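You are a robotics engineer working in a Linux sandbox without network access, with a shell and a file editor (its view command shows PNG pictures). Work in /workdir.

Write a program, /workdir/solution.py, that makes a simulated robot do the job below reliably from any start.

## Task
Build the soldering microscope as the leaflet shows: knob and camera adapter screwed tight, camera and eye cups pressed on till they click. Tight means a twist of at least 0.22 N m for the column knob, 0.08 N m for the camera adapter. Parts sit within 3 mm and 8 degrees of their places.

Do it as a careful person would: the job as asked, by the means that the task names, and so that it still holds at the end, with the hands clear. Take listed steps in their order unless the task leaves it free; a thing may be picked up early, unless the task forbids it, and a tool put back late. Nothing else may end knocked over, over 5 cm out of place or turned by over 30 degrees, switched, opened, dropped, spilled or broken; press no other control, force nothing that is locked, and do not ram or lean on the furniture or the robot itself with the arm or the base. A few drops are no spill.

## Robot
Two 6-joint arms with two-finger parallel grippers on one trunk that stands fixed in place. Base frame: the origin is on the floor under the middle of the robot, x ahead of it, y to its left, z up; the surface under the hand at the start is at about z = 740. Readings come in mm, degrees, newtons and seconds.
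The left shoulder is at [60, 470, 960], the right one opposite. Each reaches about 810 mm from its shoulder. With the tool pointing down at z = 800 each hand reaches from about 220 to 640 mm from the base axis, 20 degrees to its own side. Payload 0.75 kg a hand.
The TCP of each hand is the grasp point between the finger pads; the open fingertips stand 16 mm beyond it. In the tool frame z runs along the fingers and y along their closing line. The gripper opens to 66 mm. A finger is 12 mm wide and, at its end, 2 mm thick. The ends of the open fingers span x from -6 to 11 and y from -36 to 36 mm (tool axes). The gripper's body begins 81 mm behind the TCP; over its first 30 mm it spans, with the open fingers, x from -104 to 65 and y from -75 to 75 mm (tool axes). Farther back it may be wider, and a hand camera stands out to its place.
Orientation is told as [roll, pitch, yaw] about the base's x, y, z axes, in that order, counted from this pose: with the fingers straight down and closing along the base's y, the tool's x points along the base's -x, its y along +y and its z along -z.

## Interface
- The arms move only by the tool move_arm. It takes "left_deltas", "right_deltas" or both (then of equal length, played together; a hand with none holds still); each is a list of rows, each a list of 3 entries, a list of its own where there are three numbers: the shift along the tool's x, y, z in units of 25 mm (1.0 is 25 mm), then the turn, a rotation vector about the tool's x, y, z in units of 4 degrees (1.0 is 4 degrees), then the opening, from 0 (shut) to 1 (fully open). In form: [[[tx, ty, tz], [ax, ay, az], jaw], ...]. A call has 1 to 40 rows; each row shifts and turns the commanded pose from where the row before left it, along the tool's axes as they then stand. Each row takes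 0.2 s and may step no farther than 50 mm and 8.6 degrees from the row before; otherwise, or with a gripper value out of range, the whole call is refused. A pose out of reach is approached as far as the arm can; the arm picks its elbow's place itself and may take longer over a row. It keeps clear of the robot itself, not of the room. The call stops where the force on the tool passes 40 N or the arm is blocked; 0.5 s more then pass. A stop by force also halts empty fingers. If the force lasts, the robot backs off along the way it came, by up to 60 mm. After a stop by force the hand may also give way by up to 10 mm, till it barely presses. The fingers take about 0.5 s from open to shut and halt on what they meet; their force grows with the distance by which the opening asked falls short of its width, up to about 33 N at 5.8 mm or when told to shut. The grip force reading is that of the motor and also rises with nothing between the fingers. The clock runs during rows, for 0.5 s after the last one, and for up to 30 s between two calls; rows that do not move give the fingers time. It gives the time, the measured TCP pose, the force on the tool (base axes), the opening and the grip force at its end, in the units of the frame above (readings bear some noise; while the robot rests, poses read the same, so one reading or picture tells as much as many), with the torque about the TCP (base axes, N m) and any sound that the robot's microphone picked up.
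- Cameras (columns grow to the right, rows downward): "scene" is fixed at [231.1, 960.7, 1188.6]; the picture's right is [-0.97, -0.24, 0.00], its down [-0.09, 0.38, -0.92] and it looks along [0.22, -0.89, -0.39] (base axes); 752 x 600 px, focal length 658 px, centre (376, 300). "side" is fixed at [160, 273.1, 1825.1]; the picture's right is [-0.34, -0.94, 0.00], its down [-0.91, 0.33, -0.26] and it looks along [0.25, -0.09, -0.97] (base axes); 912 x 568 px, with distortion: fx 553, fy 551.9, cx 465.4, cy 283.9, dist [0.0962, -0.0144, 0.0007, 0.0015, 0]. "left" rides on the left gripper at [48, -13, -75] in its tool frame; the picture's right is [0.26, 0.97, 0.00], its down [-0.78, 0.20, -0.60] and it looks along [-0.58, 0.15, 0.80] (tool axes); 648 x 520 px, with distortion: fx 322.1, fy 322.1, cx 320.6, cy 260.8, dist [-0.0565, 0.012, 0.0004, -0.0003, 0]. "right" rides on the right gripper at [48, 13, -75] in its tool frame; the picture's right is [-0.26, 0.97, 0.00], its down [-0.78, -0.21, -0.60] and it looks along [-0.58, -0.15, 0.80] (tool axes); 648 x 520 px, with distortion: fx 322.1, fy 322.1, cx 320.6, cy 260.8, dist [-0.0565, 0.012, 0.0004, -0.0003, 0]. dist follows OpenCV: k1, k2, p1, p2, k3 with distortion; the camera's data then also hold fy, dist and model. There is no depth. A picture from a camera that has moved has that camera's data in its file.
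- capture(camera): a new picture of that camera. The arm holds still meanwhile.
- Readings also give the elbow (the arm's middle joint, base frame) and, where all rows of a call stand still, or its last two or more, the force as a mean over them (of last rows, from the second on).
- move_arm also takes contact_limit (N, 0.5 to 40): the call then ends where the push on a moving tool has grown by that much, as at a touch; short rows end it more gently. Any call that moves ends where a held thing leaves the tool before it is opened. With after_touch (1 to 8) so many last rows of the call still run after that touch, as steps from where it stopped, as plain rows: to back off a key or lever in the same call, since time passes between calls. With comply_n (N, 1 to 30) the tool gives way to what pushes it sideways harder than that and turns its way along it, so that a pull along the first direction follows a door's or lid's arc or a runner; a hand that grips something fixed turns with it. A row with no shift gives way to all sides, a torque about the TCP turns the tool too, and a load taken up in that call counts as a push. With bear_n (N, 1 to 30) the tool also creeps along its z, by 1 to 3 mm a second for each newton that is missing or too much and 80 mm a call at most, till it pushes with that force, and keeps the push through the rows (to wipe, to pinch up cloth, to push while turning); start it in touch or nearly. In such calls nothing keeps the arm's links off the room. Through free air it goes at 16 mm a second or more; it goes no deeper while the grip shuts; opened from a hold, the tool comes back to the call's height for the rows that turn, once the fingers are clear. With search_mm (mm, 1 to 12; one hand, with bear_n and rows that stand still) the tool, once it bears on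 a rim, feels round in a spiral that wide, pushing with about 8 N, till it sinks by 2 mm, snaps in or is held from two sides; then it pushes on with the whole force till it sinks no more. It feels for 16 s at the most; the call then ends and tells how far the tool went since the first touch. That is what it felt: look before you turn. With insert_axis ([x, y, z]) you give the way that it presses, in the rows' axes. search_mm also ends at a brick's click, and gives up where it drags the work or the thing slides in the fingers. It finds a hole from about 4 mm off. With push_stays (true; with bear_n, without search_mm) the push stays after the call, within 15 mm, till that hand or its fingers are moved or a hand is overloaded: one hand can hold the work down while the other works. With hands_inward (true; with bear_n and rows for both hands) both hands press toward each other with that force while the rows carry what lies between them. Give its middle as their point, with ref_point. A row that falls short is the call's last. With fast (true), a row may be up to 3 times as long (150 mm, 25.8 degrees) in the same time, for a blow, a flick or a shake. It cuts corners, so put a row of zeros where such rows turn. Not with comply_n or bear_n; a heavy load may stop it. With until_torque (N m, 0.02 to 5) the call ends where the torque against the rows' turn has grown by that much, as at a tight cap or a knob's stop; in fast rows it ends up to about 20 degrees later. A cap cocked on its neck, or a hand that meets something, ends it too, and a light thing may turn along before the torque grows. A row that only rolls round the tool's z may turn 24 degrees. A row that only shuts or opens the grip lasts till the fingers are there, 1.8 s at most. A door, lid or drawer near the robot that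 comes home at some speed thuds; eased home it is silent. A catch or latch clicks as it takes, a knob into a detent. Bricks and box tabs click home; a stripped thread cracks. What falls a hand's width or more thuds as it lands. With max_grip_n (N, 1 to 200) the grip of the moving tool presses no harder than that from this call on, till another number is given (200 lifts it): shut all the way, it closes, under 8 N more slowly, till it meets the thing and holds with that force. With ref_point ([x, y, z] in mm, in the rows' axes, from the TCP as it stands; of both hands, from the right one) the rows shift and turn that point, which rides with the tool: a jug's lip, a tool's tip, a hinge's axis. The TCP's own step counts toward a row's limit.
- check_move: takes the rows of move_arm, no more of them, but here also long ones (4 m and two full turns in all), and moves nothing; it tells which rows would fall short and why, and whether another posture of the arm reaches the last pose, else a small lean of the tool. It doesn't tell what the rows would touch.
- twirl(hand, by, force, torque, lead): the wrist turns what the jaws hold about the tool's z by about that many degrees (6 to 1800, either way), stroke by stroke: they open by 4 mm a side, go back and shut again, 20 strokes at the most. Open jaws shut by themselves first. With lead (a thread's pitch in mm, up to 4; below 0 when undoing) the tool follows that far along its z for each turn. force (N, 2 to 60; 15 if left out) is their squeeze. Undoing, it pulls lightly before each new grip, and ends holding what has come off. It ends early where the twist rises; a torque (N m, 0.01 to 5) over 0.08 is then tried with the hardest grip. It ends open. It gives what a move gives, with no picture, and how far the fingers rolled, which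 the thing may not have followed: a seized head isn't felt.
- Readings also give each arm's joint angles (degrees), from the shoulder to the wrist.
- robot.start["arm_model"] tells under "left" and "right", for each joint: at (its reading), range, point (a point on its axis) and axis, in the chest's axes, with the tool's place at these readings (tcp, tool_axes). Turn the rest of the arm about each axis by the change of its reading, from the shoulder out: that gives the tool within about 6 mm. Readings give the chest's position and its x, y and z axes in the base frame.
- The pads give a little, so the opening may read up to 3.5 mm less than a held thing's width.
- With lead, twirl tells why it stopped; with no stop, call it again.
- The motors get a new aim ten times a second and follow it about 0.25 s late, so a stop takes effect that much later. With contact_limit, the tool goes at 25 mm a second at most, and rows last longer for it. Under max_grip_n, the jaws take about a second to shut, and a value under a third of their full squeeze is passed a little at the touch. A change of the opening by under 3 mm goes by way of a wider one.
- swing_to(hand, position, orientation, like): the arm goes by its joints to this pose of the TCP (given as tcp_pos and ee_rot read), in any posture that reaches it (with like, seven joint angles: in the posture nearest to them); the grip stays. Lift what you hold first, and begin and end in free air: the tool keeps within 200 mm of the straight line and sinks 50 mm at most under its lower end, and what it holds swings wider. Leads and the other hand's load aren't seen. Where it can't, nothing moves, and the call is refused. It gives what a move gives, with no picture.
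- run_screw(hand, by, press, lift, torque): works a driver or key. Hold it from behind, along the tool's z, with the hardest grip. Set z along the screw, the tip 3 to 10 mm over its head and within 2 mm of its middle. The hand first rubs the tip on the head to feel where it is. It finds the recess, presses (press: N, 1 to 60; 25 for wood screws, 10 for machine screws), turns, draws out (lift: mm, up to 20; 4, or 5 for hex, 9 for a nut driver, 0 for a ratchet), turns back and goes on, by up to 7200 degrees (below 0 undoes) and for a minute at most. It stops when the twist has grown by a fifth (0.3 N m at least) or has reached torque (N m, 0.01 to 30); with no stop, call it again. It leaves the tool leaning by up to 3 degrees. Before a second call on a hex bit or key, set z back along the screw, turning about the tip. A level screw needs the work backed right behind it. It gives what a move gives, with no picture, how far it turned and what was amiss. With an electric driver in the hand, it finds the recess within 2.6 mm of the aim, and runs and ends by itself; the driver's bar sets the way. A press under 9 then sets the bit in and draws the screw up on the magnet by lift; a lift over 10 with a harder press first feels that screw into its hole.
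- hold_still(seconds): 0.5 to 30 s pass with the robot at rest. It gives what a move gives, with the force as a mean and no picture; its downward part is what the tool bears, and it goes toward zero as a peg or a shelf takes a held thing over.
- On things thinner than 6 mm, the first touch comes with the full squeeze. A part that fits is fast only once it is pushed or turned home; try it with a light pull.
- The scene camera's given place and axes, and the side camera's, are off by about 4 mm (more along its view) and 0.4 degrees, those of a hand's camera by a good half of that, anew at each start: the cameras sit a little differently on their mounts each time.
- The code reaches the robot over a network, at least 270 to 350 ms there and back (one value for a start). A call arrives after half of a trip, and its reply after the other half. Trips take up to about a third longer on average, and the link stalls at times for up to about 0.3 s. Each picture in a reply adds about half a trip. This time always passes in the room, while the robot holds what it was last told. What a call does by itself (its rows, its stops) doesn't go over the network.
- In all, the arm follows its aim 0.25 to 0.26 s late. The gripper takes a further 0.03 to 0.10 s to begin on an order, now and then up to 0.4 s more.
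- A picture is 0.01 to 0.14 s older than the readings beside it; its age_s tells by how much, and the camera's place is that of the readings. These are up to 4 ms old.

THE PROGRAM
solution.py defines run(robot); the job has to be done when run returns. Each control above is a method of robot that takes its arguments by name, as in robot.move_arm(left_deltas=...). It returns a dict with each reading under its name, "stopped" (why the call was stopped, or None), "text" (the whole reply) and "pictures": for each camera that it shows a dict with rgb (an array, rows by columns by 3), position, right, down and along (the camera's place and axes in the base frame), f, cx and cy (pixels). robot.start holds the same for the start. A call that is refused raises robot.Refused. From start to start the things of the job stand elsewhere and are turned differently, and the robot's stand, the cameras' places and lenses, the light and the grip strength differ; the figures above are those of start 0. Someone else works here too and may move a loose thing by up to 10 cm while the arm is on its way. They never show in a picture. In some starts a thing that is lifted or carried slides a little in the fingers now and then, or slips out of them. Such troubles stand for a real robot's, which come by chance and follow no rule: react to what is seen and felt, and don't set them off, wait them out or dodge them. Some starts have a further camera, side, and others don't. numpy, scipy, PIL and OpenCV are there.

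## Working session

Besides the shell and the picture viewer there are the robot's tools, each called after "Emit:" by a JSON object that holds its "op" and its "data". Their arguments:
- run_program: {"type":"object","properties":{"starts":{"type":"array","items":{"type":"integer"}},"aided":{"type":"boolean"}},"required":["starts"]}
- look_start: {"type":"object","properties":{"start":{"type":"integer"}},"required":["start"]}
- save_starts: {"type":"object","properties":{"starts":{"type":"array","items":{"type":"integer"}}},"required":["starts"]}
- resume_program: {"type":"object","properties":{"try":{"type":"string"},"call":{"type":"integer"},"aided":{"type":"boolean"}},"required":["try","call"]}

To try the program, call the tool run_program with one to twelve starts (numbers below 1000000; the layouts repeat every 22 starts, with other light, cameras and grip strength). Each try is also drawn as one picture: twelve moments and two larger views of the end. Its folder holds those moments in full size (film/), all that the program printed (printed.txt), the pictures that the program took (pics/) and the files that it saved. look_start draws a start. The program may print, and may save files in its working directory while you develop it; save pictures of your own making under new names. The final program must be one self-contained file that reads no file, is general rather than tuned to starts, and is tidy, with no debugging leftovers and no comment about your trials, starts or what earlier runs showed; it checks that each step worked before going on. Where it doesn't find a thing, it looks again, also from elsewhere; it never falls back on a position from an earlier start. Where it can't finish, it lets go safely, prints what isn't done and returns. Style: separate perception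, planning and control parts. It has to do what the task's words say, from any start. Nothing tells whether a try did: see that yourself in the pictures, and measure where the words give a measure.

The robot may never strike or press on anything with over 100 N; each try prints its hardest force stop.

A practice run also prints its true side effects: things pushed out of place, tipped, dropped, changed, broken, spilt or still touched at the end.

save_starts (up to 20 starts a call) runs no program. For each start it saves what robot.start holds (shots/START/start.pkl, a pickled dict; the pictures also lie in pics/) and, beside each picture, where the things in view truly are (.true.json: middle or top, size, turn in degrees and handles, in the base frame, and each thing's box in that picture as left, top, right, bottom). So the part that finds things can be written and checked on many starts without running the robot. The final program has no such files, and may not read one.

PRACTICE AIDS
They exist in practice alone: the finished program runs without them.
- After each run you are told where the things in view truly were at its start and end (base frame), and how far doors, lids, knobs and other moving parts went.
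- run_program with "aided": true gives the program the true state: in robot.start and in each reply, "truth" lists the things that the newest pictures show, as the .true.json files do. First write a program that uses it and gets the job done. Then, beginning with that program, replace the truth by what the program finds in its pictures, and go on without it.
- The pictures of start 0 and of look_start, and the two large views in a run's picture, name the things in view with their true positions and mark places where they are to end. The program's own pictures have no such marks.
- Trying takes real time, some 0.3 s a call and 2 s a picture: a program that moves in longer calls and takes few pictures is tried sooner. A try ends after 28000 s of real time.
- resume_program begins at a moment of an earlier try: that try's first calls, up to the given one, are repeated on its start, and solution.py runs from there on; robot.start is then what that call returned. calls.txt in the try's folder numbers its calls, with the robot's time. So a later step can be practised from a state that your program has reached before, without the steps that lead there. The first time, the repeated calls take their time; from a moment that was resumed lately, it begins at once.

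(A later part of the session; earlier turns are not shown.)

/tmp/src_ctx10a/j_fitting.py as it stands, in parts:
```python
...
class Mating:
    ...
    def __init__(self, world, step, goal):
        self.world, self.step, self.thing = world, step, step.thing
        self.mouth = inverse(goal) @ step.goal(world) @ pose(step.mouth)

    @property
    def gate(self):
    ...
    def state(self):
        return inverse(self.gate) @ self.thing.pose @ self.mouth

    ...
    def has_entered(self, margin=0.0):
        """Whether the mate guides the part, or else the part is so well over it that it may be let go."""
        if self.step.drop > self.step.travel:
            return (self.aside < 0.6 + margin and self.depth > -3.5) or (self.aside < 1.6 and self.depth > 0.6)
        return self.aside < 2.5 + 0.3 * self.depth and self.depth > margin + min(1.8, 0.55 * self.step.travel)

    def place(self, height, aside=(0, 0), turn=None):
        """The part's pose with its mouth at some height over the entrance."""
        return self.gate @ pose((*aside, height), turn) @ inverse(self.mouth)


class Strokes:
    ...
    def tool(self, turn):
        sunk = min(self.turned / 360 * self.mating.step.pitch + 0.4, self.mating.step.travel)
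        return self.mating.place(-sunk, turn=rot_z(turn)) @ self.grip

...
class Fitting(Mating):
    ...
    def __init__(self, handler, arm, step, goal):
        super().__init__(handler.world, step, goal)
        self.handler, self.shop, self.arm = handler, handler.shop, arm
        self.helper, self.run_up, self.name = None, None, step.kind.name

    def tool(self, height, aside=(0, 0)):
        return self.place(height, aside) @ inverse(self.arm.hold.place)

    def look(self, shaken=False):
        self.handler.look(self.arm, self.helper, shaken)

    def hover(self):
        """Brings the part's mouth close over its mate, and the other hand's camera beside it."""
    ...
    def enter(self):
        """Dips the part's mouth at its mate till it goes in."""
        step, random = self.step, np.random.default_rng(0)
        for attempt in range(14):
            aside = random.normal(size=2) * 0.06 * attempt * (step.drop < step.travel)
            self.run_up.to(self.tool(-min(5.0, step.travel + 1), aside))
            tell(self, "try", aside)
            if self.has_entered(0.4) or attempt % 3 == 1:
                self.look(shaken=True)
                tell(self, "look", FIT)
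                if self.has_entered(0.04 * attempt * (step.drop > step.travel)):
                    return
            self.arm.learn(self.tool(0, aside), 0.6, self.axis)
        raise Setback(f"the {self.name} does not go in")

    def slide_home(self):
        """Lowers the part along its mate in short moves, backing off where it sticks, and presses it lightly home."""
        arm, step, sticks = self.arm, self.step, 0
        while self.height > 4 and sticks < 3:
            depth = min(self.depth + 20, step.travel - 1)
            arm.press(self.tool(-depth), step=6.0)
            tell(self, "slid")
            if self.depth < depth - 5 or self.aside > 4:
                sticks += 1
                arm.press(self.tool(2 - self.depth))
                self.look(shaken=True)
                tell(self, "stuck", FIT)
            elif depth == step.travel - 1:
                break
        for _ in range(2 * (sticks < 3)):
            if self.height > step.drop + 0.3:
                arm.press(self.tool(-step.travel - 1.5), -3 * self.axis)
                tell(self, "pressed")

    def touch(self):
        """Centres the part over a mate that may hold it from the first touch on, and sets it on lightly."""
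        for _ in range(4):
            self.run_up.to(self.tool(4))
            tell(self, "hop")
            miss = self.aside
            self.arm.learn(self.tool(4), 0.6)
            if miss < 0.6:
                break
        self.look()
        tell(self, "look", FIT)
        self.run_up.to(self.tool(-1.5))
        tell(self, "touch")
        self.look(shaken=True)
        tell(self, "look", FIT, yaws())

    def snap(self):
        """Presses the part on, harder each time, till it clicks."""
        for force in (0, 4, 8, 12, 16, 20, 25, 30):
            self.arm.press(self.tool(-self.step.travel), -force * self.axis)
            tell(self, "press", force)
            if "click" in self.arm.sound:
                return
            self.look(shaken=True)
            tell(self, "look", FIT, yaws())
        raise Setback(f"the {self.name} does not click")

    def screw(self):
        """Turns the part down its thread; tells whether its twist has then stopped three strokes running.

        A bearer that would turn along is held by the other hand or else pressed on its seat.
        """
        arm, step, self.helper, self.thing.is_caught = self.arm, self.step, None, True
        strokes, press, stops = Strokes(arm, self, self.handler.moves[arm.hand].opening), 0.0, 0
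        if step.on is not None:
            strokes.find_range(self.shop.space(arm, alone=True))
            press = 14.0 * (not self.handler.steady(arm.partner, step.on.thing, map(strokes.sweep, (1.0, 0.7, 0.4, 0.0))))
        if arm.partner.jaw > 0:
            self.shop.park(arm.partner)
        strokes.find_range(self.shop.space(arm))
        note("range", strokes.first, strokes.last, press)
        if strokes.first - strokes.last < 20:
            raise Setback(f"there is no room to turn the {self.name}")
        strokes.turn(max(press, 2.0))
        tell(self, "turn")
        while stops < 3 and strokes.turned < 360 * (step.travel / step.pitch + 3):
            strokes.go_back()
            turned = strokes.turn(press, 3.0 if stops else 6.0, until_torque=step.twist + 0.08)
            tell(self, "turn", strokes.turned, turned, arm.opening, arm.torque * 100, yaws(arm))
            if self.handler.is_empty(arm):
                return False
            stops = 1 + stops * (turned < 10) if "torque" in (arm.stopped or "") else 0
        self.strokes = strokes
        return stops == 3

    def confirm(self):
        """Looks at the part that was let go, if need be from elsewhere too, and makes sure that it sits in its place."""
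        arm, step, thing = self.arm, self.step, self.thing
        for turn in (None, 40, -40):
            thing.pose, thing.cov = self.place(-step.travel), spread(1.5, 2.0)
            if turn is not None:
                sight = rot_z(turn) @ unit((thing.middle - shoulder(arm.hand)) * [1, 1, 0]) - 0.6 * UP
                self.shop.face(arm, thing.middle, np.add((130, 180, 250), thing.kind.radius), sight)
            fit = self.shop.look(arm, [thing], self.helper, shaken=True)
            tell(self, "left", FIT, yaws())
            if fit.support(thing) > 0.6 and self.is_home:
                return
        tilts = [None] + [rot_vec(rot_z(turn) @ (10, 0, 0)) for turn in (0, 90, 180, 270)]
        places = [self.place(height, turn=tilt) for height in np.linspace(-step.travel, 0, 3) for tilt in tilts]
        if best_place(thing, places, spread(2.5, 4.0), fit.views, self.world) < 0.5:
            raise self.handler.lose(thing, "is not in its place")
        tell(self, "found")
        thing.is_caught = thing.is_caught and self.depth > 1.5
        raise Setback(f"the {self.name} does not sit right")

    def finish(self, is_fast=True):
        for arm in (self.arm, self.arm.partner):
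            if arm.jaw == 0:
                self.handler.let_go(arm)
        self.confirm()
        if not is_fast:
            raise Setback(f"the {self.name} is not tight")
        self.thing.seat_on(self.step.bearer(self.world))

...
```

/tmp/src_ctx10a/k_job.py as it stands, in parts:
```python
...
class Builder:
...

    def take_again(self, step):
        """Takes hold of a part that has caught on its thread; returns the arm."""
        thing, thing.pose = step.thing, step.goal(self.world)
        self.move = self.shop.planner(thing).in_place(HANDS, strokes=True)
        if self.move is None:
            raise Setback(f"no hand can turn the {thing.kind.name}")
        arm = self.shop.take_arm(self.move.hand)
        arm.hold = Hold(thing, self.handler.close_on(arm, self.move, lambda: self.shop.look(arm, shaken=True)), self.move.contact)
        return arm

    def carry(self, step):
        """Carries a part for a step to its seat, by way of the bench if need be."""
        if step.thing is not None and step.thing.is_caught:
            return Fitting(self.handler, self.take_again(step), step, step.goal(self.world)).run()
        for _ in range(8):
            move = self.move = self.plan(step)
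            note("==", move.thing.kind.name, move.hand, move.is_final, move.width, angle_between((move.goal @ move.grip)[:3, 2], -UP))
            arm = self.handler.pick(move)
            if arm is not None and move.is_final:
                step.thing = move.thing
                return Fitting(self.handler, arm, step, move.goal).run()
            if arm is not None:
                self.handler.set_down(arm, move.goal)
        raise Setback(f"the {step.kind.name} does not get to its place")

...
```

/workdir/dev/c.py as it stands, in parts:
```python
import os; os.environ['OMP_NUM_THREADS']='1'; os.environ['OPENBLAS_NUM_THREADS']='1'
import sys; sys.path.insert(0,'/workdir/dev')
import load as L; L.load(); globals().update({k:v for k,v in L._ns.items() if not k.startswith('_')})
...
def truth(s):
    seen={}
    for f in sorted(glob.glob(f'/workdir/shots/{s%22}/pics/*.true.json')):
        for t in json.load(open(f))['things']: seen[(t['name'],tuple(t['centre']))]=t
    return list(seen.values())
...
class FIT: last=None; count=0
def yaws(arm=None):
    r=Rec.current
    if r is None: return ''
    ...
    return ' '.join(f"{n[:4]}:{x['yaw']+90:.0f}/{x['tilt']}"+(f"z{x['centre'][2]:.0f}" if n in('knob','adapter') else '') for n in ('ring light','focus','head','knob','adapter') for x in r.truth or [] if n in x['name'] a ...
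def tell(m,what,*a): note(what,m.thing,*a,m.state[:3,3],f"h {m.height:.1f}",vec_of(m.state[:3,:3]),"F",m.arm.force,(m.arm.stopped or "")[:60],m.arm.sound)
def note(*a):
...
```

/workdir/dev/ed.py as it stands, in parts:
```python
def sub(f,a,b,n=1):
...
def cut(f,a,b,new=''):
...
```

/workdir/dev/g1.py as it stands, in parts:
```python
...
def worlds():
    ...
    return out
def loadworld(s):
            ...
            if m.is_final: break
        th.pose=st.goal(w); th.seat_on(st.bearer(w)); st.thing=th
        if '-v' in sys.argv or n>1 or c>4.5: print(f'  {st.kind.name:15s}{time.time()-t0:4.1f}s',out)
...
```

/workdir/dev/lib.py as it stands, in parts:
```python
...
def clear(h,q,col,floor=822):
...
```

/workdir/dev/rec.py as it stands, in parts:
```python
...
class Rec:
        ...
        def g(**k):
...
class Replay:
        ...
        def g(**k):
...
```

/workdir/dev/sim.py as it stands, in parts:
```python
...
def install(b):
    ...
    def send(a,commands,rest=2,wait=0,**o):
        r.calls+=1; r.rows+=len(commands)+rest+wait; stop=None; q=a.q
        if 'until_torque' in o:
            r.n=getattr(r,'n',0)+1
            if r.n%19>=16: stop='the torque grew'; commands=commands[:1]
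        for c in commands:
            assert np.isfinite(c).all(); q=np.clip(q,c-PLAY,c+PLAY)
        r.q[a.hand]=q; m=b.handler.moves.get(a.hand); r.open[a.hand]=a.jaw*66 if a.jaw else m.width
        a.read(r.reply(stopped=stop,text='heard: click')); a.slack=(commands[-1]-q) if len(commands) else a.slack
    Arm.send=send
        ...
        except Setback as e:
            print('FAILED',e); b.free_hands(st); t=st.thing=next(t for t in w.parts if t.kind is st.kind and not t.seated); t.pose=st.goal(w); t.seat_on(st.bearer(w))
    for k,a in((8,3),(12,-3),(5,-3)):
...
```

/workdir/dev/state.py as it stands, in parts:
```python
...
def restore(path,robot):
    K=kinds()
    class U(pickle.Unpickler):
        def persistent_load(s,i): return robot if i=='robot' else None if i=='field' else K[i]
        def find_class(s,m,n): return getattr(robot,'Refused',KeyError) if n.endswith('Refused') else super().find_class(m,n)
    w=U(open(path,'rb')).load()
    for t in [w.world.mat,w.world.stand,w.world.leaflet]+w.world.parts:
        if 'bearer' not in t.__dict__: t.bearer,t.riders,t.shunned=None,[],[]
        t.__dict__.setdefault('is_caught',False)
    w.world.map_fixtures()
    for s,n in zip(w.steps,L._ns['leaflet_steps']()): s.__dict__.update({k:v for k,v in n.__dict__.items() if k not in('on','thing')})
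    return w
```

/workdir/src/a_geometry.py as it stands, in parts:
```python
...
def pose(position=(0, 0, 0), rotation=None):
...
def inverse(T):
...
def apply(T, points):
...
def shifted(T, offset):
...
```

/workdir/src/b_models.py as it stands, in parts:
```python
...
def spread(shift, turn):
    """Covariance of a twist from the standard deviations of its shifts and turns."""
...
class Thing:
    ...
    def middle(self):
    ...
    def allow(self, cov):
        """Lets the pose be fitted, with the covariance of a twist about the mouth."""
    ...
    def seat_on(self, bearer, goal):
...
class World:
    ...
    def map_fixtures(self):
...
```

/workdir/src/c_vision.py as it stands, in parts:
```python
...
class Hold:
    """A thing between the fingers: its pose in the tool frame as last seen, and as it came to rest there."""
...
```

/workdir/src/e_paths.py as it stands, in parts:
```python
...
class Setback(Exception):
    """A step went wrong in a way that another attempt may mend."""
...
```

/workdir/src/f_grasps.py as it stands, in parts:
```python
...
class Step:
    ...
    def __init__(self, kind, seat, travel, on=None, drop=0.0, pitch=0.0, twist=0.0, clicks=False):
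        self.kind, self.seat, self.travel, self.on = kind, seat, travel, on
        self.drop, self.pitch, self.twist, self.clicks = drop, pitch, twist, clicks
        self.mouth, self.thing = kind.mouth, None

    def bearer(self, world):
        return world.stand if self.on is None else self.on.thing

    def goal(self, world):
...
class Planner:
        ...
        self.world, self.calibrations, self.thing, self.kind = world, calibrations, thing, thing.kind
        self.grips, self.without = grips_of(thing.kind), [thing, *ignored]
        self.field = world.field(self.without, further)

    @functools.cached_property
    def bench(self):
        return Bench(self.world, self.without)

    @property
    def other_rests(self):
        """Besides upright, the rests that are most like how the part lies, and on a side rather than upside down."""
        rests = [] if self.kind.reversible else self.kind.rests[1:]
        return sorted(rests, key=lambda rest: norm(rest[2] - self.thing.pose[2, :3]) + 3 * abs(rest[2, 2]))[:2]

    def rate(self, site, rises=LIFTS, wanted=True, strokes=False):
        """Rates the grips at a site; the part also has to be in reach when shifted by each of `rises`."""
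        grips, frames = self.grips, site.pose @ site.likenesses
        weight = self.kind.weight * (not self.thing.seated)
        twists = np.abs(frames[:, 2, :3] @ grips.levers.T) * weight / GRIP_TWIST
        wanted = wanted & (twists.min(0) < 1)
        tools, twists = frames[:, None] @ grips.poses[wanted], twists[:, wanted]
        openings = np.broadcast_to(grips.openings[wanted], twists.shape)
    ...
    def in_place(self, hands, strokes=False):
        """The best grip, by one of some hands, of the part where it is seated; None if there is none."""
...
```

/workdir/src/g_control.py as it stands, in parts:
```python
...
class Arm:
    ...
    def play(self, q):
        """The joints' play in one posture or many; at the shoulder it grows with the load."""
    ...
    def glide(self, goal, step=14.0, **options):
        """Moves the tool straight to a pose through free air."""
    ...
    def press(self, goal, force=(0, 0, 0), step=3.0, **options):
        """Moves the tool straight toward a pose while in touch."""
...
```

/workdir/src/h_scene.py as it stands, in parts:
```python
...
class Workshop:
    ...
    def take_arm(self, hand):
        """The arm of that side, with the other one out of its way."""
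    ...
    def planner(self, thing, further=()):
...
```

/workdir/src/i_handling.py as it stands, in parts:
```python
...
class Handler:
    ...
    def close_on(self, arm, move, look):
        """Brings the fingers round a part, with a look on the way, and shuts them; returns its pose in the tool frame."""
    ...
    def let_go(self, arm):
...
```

```bash
cd /workdir && cat > /tmp/e2.py <<'E'
import sys; sys.path.insert(0,'/workdir/dev')
from ed import *
f='src/j_fitting.py'
sub(f,'''        self.mouth = inverse(goal) @ step.goal(world) @ pose(step.mouth)
''','''        self.mouth = inverse(goal) @ step.goal(world) @ pose(step.mouth)
        self.dip, self.guided = (7.5, 3.0) if step.travel > 40 else (min(5.0, step.travel + 1), min(1.8, 0.55 * step.travel))
''')
sub(f,'self.depth > margin + min(1.8, 0.55 * self.step.travel)','self.depth > self.guided + margin')
sub(f,'self.run_up.to(self.tool(-min(5.0, step.travel + 1), aside))','self.run_up.to(self.tool(-self.dip, aside))')
cut(f,'    def slide_home(self):','    def touch(self):','''    def slide_home(self):
        """Lowers the part along its mate in short moves, backing off where it sticks; tells whether it stayed on it."""
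        arm, step, sticks = self.arm, self.step, 0
        while self.height > 4 and sticks < 3:
            depth = min(self.depth + 20, step.travel - 1)
            arm.press(self.tool(-depth), step=6.0)
            tell(self, "slid")
            if self.depth < depth - 5 or self.aside > 4:
                sticks += 1
                arm.press(self.tool(2 - self.depth, self.state[:2, 3] / 2))
                self.look(shaken=True)
                tell(self, "stuck", FIT)
                if self.depth < 6 or self.aside > 8:
                    return False
            elif depth == step.travel - 1:
                break
        for _ in range(2 * (sticks < 3)):
            if self.height > step.drop + 0.3:
                arm.press(self.tool(-step.travel - 1.5), -3 * self.axis)
                tell(self, "pressed")
        return True

    def insert(self):
        for _ in range(3):
            self.enter()
            if self.slide_home():
                return True
            self.arm.glide(shifted(self.arm.tool, max(self.depth + 8, 0) * self.axis), 6.0)
        raise Setback(f"the {self.name} sticks")

''')
cut(f,'    def snap(self):','    def screw(self):','''    def snap(self):
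        """Presses the part on, harder each time, till it clicks; tells whether it did, or is fully on all the same."""
        arm, self.thing.is_caught = self.arm, True
        for force in (0, 4, 7, 10, 13):
            if self.has_clicked:
                return True
            arm.press(self.tool(-self.step.travel), -force * self.axis)
            tell(self, "press", force)
            if not self.has_clicked:
                self.look(shaken=True)
                tell(self, "look", FIT, yaws())
            if self.aside > 4:
                self.thing.is_caught = False
                raise Setback(f"the {self.name} has slid off its seat")
        return self.has_clicked or self.height < 1.5

''')
sub(f,'''    def look(self, shaken=False):
        self.handler.look''','''    @property
    def has_clicked(self):
        return self.arm.sounds[-1:] in (["snap"], ["click"])

    def look(self, shaken=False):
        self.handler.look''')
sub(f,'''        self.helper, self.run_up, self.name = None, None, step.kind.name
''','''        self.helper, self.run_up, self.name = None, None, step.kind.name
        arm.sounds.clear()
''')
sub(f,'''        thing.is_caught = thing.is_caught and self.depth > 1.5
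''','''        thing.is_caught = step.locks and self.aside < 2.5 and self.depth > -1
''')
sub(f,'''            thing.pose, thing.cov = self.place(-step.travel), spread(1.5, 2.0)
''','''            thing.pose = self.place(-step.travel)
            thing.allow(spread(1.5, 2.0))
''')
cut(f,'    def finish(self, is_fast=True):',None,'''    def bring_home(self):
        """Puts the part on its mate and makes it fast; tells whether that seems done."""
        if not self.thing.is_caught:
            self.hover()
            if not self.step.locks:
                return self.insert()
            self.touch()
        return self.snap() if self.step.clicks else self.screw()

    def run(self):
        try:
            is_fast = self.bring_home()
        except Slip:
            if self.aside > 10 or self.depth < -8:
                raise
            is_fast = self.has_clicked or not self.step.locks
        for arm in (self.arm, self.arm.partner):
            if arm.jaw == 0 or arm.hold is not None:
                self.handler.let_go(arm)
        self.confirm()
        if not is_fast or (self.step.clicks and self.arm.sounds[-1:] == ["pop"]):
            self.thing.is_caught = True
            raise Setback(f"the {self.name} is not fast")
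        self.thing.seat_on(self.step.bearer(self.world), self.place(-self.step.travel))
''')
sub('src/f_grasps.py','''        self.mouth, self.thing = kind.mouth, None
''','''        self.mouth, self.locks, self.thing = kind.mouth, clicks or pitch > 0, None
''')
f='src/k_job.py'
cut(f,'    def take_again(self, step):','    def carry(self, step):','''    def take_again(self, step):
        """Takes hold of a part that sits on its mate, but not yet fast; returns the arm."""
        thing, goal = step.thing, step.goal(self.world)
        height = apply(inverse(goal), thing.middle)[2] - thing.kind.middle[2]
        thing.pose = goal @ pose(np.clip(height, 0, step.travel) * UP)
        thing.allow(spread((0.5, 0.5, 1.0), 0.7))
        move = self.move = self.shop.planner(thing).in_place(HANDS, strokes=step.pitch > 0)
        if move is None:
            raise Setback(f"no hand can take hold of the {thing.kind.name} again")
        arm = self.shop.take_arm(move.hand)
        arm.hold = Hold(thing, self.handler.close_on(arm, move, lambda: self.shop.look(arm, [thing], shaken=True)), move.contact)
        return arm

''')
sub('dev/c.py',',m.arm.sound)',',*m.arm.sounds[-2:])')
sub('dev/sim.py','q=np.clip(q,c-PLAY,c+PLAY)','p=a.play(q); q=np.clip(q,c-p,c+p)')
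sub('dev/sim.py','t.seat_on(st.bearer(w))','t.seat_on(st.bearer(w),t.pose)')
sub('dev/sim.py',"text='heard: click'","text='heard: snap'*(a.slack is not None)")
sub('dev/g1.py','th.seat_on(st.bearer(w))','th.seat_on(st.bearer(w),th.pose)')
sub('dev/state.py',"""    w.world.map_fixtures()
""","""        t.__dict__.setdefault('seat',None)
    for a in w.arms.values(): a.sounds=[]
    w.world.map_fixtures()
""")
sub('dev/state.py',"""    return w
""","""    for s in w.steps:
        t=s.thing
        if t is not None and t.seated and t.seat is None:
            n=L._ns; g=s.goal(w.world)
            if g[:3,2]@t.pose[:3,2]<0: g=g@n['pose'](2*t.kind.middle*n['UP'],n['rot_x'](180))
            t.seat=n['inverse'](t.bearer.pose)@g@n['pose'](t.kind.mouth)
    return w
""")
E
python /tmp/e2.py; cat dev/load.py dev/rec.py; (python dev/sim.py 0 -v; python dev/rp.py 029_start6 11done 12 624) 2>&1 | cut -c1-220 | tail -90
```

```text
import glob,os,sys,json,pickle,time
_ns=globals()
def load(*names):
    fs=['/workdir/src/head.py']+[f for f in sorted(glob.glob('/workdir/src/?_*.py')) if not names or any(os.path.basename(f).startswith(n) for n in names)]
    for p in fs: exec(compile(open(p).read(),p,'exec'),_ns)
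# dev-only: records calls, replays them offline
import pickle,time,glob,json,cv2,numpy as np,os
class Rec:
    current=None
    def __init__(s,robot,base=0): Rec.current=s; s._last=('start',{}); s.t0=time.time(); s.base=base; s._r=robot; s.start=robot.start; s.Refused=robot.Refused; s.log=[('start',{},s._strip(robot.start),0)]; s.t=0; s.truth=None; s.t0=time.time()
    def _strip(s,r):
        o={k:v for k,v in r.items() if k!='pictures'}
        o['pictures']={c:{**p,'rgb':cv2.imencode('.png',np.asarray(p['rgb']),[cv2.IMWRITE_PNG_COMPRESSION,1])[1]} for c,p in (r.get('pictures') or {}).items()}
        with open('log.pk','ab') as f: pickle.dump((getattr(s,'_last',('start',{})),o),f)
        return None
    def __getattr__(s,n):
        f=getattr(s._r,n)
        def g(**k):
            t=time.time(); r=f(**k); s.t+=time.time()-t; s.truth=r.get('truth') if n=='capture' else s.truth; s._last=(n,k); s.log.append((n,time.time()-t,s._strip(r))); return r
        return g
def readlog(d,pics=True):
    out=[]
    with open(d+'/log.pk','rb') as f:
        while True:
            try: (n,k),r=pickle.load(f)
            except EOFError: return out
            out.append((n,k,r))
def unpack(r): return {**r,'pictures':{c:{**p,'rgb':cv2.imdecode(p['rgb'],1)} for c,p in r['pictures'].items()}}
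class End(BaseException): pass
class Replay:
    class Refused(Exception): pass
    def __init__(s,d,i=0): s.L=readlog(d); s.start=unpack(s.L[0][2]); s.i=i
    def __getattr__(s,n):
        def g(**k):
            j=s.i+1
            if n=='capture':
                while j<len(s.L) and s.L[j][0]!='capture': j+=1
            elif j<len(s.L) and s.L[j][0]=='capture': return unpack([l for l in s.L[:j] if l[0]!='capture'][-1][2])
            if j>=len(s.L): raise End()
            s.i=j; return unpack(s.L[j][2])
        return g
== 0
   == stage plate left True 30.00000001856569
   == stage clip left True 15.8 50.00000000557028
   SETBACK the stage clip seems to lie where no hand can take it
Trying again: the stage clip seems to lie where no hand can take it.
Traceback (most recent call last):
  File "/workdir/dev/sim.py", line 38, in <module>
    try: b.do(st)
         ~~~~^^^^
  File "/workdir/src/k_job.py", line 87, in do
    self.find_strays(step, attempt)
    ~~~~~~~~~~~~~~~~^^^^^^^^^^^^^^^
  File "/workdir/src/k_job.py", line 75, in find_strays
    self.shop.search(point, 45 * attempt)
    ~~~~~~~~~~~~~~~~^^^^^^^^^^^^^^^^^^^^^
  File "/workdir/src/h_scene.py", line 203, in search
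    nearest = sorted(views, key=lambda view: norm(view.eye - thing.middle))[:4]
              ~~~~~~^^^^^^^^^^^^^^^^^^^^^^^^^^^^^^^^^^^^^^^^^^^^^^^^^^^^^^^
  File "/workdir/src/h_scene.py", line 203, in <lambda>
    nearest = sorted(views, key=lambda view: norm(view.eye - thing.middle))[:4]
                                                  ^^^^^^^^
AttributeError: 'NoneType' object has no attribute 'eye'
587 == prism head right True 29.6 46.4
591     591 focus  -0.2 -4.1 y2.4 [0 0]
591 inspect T( -1 -1  0)[234/260 bg 129/179] camera [ 88 133] eyepiece [0 0] eye cup [0 0]
594     594
594 inspect T( -1 -1  0)[160/260 bg 334/390 | 235/260 bg 43/48]
595 in (0.2 -0.4 -1.0) 
596 shut 29.6 29.3
598 SLIP 0.34 0.55 (-5.7 3.2 -1.7 2.7 1.0 -8.3)
598     598
598 held T( -0 -2 -0)[155/260 bg 397/445] (-0.7 -0.6 -0.1 0.5 -0.5 0.1)
601     601 zoom    0.3 -0.4 y-96.6 [34 54] focus  -0.3 -3.8 y2.2 [13 14]
601 above T( -2 -2  0)[197/260 bg 159/188] (1.7 -6.8 25.1) h 33.3 (-4.1 -2.7 -1.9) F (0.2 -0.1 0.0) 
605     605 zoom    0.3 -0.4 y-96.7 [ 40 131] focus  -0.2 -3.4 y2.1 [137 231]
605 hover T( -2 -2 -0)[206/260 bg 210/262 | 200/247 bg 488/686] (-2.6 -2.6 6.4) h 14.6 (-1.2 0.9 0.1) F (0.4 2.3 -0.7) 
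608     608 zoom    0.3 -0.5 y-96.7 [ 48 124] focus  -0.1 -3.4 y2.2 [146 226]
608 hover T( -2 -3  1)[209/260 bg 218/266 | 209/257 bg 467/673] (-0.4 -0.3 4.7) h 12.9 (0.1 0.1 0.0) F (1.0 2.2 0.0) 
609 try (0.0 -0.0) (-0.3 -1.1 -4.1) h 4.1 (0.0 -0.1 -0.0) F (1.1 1.0 -0.5) 
611     611 zoom    0.2 -0.5 y-96.9 [31 82] focus  -0.1 -3.4 y1.9 [160 242]
611 look T( -2 -3  1)[212/260 bg 248/295 | 197/260 bg 459/630] (-0.3 -1.0 -3.9) h 4.3 (-0.0 -0.2 0.2) F (1.1 1.0 -0.5) 
612 slid (-0.7 -0.8 -6.4) h 1.8 (0.0 0.2 0.0) F (-5.2 -5.7 -5.2) 
613 pressed (-0.3 -0.2 -8.7) h -0.5 (0.2 -0.2 -0.5) F (-0.4 1.2 6.1) 
618     618 zoom    0.2 -0.5 y-96.8 [41 80] focus   0.0 -3.5 y2.0 [188 266]
618 left T( -2 -2  0)[220/260 bg 290/335 | 196/260 bg 474/624] ring:6/0 focu:2/0 head:2/0 knob:20/0z965 (-0.8 -0.7 -8.2) h -0.0 (0.5 -0.1 -0.3) F (-0.4 -0.6 -4.0) 
```

```bash
cd /workdir && (timeout 560 python dev/g1.py -even > /tmp/g_even.txt 2>&1 &  timeout 560 python dev/g1.py -odd > /tmp/g_odd.txt 2>&1; wait); cat /tmp/g_even.txt /tmp/g_odd.txt | cut -c1-200
```

```text
== 0 [504.  40. 740.] 
  stage clip     65.2s  NONE [(array([328., 296., 755.]), np.float64(-1.0))]
  column knob     2.1s  [5.5 l 50>50 w40]
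  prism head      6.2s  [7.7 r 58>58 w30]
  camera adapter  1.9s  [5.6 r 50>50 w31]
  carries 18 time 100 MB 223
== 2 [504. -58. 740.] 
  stage plate     0.8s  [5.0 l 50>50 w56]
  spot lamp       5.4s  CLEAR ring light l @389,186 [7.3 l 41>40 w26 @361,-42 z1.0] [0.5 l 30>30 w26]
  ring light      1.9s  [10.7 l 40>40 w18]
  focus arm       1.2s  [8.9 l 27>27 w37 @389,146 z1.0] [4.9 r 67>67 w37]
  carries 22 time 16 MB 224
== 4 [498. -60. 740.] 
  guard lens      0.8s  [4.6 r 50>50 w56]
  focus arm       1.7s  [14.2 l 2>3 w37 @471,134 z1.0] [10.3 r 67>67 w37]
  carries 24 time 26 MB 224
== 6 [ 502. -112.  740.] 
  carries 23 time 15 MB 224
== 8 [ 453. -211.  740.] 
  carries 22 time 16 MB 224
== 10 [500.  39. 740.] 
  ring light      1.4s  [5.0 l 49>50 w40]
  column washer   1.0s  [4.8 r 60>60 w37]
  zoom body       1.8s  [6.1 r 69>80 w58]
  carries 23 time 19 MB 224
== 12 [400. -11. 740.] 
  ring light      2.5s  [4.8 l 40>40 w27]
  carries 19 time 11 MB 224
== 14 [503.  42. 740.] 
  column washer   0.6s  [4.7 r 60>60 w37]
  prism head      1.7s  [5.0 r 58>58 w30]
  carries 23 time 17 MB 224
== 16 [551.  39. 740.] 
  spot lamp       9.4s  [15.2 l 34>36 w26 @454,192 z-0.1] [4.7 l 45>50 w26 @410,-0 z1.0] [0.4 l 40>40 w26]
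  ring light      1.7s  [8.7 l 60>60 w40]
  column washer   1.8s  [10.9 r 0>0 w37 @415,-86 z1.0] [5.2 l 50>50 w37]
  column knob     4.7s  [8.8 r 30>30 w40 @408,-3 z1.0] [5.4 l 60>60 w40]
  carries 28 time 64 MB 225
== 18 [ 455. -113.  740.] 
  carries 22 time 15 MB 225
== 20 [506.  37. 740.] 
  stage clip      3.3s  NONE [(array([686., 316., 746.]), np.float64(0.2))]
  camera adapter  0.7s  [8.5 r 50>50 w31]
  carries 20 time 18 MB 225
== 1 [503.  40. 740.] 
  prism head      6.4s  [6.4 r 42>42 w30]
  carries 24 time 47 MB 193
== 3 [ 551. -115.  740.] 
  stage clip      7.3s  [16.4 l 7>6 w16 @535,377 z0.1] [9.0 l 45>40 w16 @350,-17 z1.0] [0.9 r 40>40 w16]
  ring light      4.4s  [14.5 l 40>40 w18 @428,55 z1.0] [5.9 r 50>50 w40]
  carries 24 time 27 MB 216
== 5 [504.  35. 740.] 
  carries 23 time 15 MB 216
== 7 [450.  41. 740.] 
  prism head      2.4s  [5.2 r 42>42 w30]
  carries 21 time 20 MB 216
== 9 [454. -11. 740.] 
  carries 19 time 12 MB 216
== 11 [ 452. -109.  740.] 
  spot lamp       2.6s  NONE [(array([ 657., -110.,  751.]), np.float64(-0.1))]
  zoom body       2.3s  [8.5 r 30>120 w58]
  carries 23 time 26 MB 216
== 13 [ 454. -109.  740.] 
  carries 22 time 12 MB 220
== 15 [503.  39. 740.] 
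  prism head      2.5s  [5.4 r 60>60 w30]
  camera adapter  1.5s  [5.3 r 49>50 w31]
  carries 21 time 16 MB 220
== 17 [499. -65. 740.] 
  ring light      4.6s  [12.4 l 50>50 w18]
  focus arm       1.7s  [13.5 l 3>3 w37 @464,129 z1.0] [9.6 r 67>67 w37]
  carries 21 time 22 MB 225
== 19 [ 447. -117.  740.] 
  carries 24 time 19 MB 225
== 21 [ 551. -114.  740.] 
  stage plate     5.2s  CLEAR stage clip r @525,-385 [6.7 l 15>0 w56 @428,31 z1.0] [1.7 r 40>40 w56]
  ring light      4.8s  [13.5 l 30>30 w18 @439,50 z1.0] [5.8 r 40>40 w27]
  focus arm       1.4s  [9.8 l 47>47 w37 @473,28 z1.0] [4.9 r 57>57 w37]
  zoom body       1.6s  [4.5 r 70>70 w58]
  camera adapter  0.9s  [8.8 r 50>50 w31]
  carries 26 time 34 MB 226
```

```bash
cd /workdir && cat > /tmp/a.py <<'E'
import sys; sys.path.insert(0,'/workdir/dev')
from c import *
import g1
W=g1.worlds(); print({k:v[-40:] for k,v in W.items() if k in(0,1,2,3,8,11,12,13,16,20,21)})
for s in range(22):
    for t in truth(s):
        if t.get('tilt',0)>20 and 'leaflet' not in t['name']: print(s,t['name'],t['centre'],t.get('size'),t['tilt'],t['yaw'])
print([t for t in truth(0) if 'clip' in t['name']])
for s in sorted(W):
    w,cal=g1.loadworld(s)
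    print(s,[(t.kind.name,t.middle.round().tolist(),round(t.pose[2,2],2)) for t in w.parts if t.pose is not None and t.pose[2,2]<0.9 and not t.kind.reversible])
E
python /tmp/a.py; cat dev/g3.py
```

```text
{3: '/workdir/dev/world3.pkl', 1: '/workdir/dev/world1.pkl', 20: '/workdir/dev/world20.pkl', 16: '/workdir/dev/world16.pkl', 8: '/workdir/runs/029_start8/state_stock.pk', 11: '/workdir/dev/world11.pkl', 12: '/workdir/runs/020_start34/state_stock.pk', 21: '/workdir/dev/world21.pkl', 13: '/workdir/runs/022_start13/state_stock.pk', 0: '/workdir/runs/027_start0/state_stock.pk', 2: '/workdir/runs/027_start2/state_stock.pk'}
1 eyepiece [531.0, -439.0, 765.0] [30.0, 30.0, 49.0] 180 -8.0
3 stage clip [372.0, 223.0, 747.0] [16.0, 54.0, 17.0] 90 -85.0
8 eyepiece [486.0, -739.0, 755.0] [30.0, 30.0, 49.0] 90 -175.0
11 yellow spot lamp [657.0, -111.0, 751.0] [35.0, 26.0, 66.0] 95 -84.0
11 zoom body [687.0, -311.0, 769.0] [58.0, 58.0, 78.0] 90 93.0
11 column knob [427.0, -521.0, 758.0] [40.0, 40.0, 24.0] 21 -87.0
11 camera adapter [639.0, -499.0, 756.0] [32.0, 32.0, 38.0] 90 -87.0
12 camera adapter [447.0, -448.0, 756.0] [32.0, 32.0, 38.0] 90 -178.0
13 brass spacer sleeve [280.0, -471.0, 757.0] [36.0, 34.0, 22.0] 22 122.0
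16 yellow spot lamp [784.0, 450.0, 751.0] [35.0, 26.0, 66.0] 95 83.0
16 yellow spot lamp [696.0, -395.0, 755.0] [35.0, 26.0, 66.0] 82 -148.0
16 camera adapter [544.0, -390.0, 756.0] [32.0, 32.0, 38.0] 90 -178.0
20 stage clip [684.0, 318.0, 747.0] [16.0, 54.0, 17.0] 90 93.0
[{'name': 'stage clip', 'centre': [332.0, 176.0, 751.0], 'size': [16.0, 54.0, 17.0], 'yaw': 105.0, 'tilt': 6, 'foot_top_z': [740.0, 763.0], 'box': [473, 319, 492, 344]}, {'name': 'stage clip', 'centre': [326.0, 295.0, 757.0], 'size': [16.0, 54.0, 17.0], 'yaw': -107.0, 'tilt': 0, 'foot_top_z': [749.0, 766.0], 'box': [420, 340, 429, 368]}]
0 [('stage clip', [328.0, 296.0, 755.0], np.float64(-0.99))]
1 [('eyepiece', [532.0, -439.0, 764.0], np.float64(-1.0))]
2 []
3 [('stage clip', [371.0, 219.0, 745.0], np.float64(0.07))]
4 []
5 []
6 []
7 []
8 [('eyepiece', [486.0, -740.0, 755.0], np.float64(0.01))]
9 []
10 []
11 [('spot lamp', [657.0, -110.0, 751.0], np.float64(-0.1)), ('zoom body', [687.0, -309.0, 769.0], np.float64(0.0)), ('camera adapter', [634.0, -497.0, 756.0], np.float64(-0.09))]
12 [('camera adapter', [443.0, -449.0, 756.0], np.float64(0.0))]
13 []
14 []
15 []
16 [('spot lamp', [694.0, -395.0, 754.0], np.float64(0.14)), ('spot lamp', [782.0, 449.0, 751.0], np.float64(-0.1)), ('camera adapter', [542.0, -391.0, 755.0], np.float64(0.01)), ('camera', [472.0, -401.0, 762.0], np.float64(0.01))]
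17 []
18 []
19 []
20 [('stage clip', [686.0, 316.0, 746.0], np.float64(0.15)), ('camera', [344.0, -396.0, 761.0], np.float64(0.03))]
21 []
from g1 import *
# g3.py layout:step ... why is there no plan
def upto(s,k):
    w,cal=loadworld(s); steps=leaflet_steps()
    for st in steps[:k]:
        ths=[t for t in w.parts if t.kind is st.kind and not t.seated]; th=min(ths,key=lambda t:min(norm(t.middle-shoulder(h)) for h in HANDS)+300*(t.pose[2,2]<.9))
        th.pose=st.goal(w); th.seat_on(st.bearer(w)); st.thing=th
    return w,cal,steps[k]
class Empty:
    def coarse(s,p): return np.full(p.shape[:-1],25.)
    fine=coarse
if __name__=='__main__':
  for a in sys.argv[1:]:
    s,k=map(int,a.split(':')); w,cal,st=upto(s,k)
    for th in [t for t in w.parts if t.kind is st.kind and not t.seated]:
        P=Planner(w,cal,th); loose=[t for t in w.parts if not t.seated]
        print('==',a,th.kind.name,th.middle.round(),'axis',th.pose[:3,2],'r',[round(norm((th.middle-shoulder(h))[:2])) for h in HANDS],'grips',len(P.grips))
        for name,f in (('free',Empty()),('fixed',w.field(loose)),('all',P.field)):
            P.field=f; seat=st.goal(w)
            so=P.rate(Site(th.kind,th.pose),(0*UP,40*UP)); ta=P.rate(Site(th.kind,seat@pose(st.drop*UP)),(0*UP,(st.travel+25)*seat[:3,2]),strokes=st.pitch>0)
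            print(f'   {name:6} source',np.isfinite(so.costs).sum(1),so.costs.min(1),'target',np.isfinite(ta.costs).sum(1),ta.costs.min(1),'both',np.isfinite(so.costs+ta.costs).sum(1))
```

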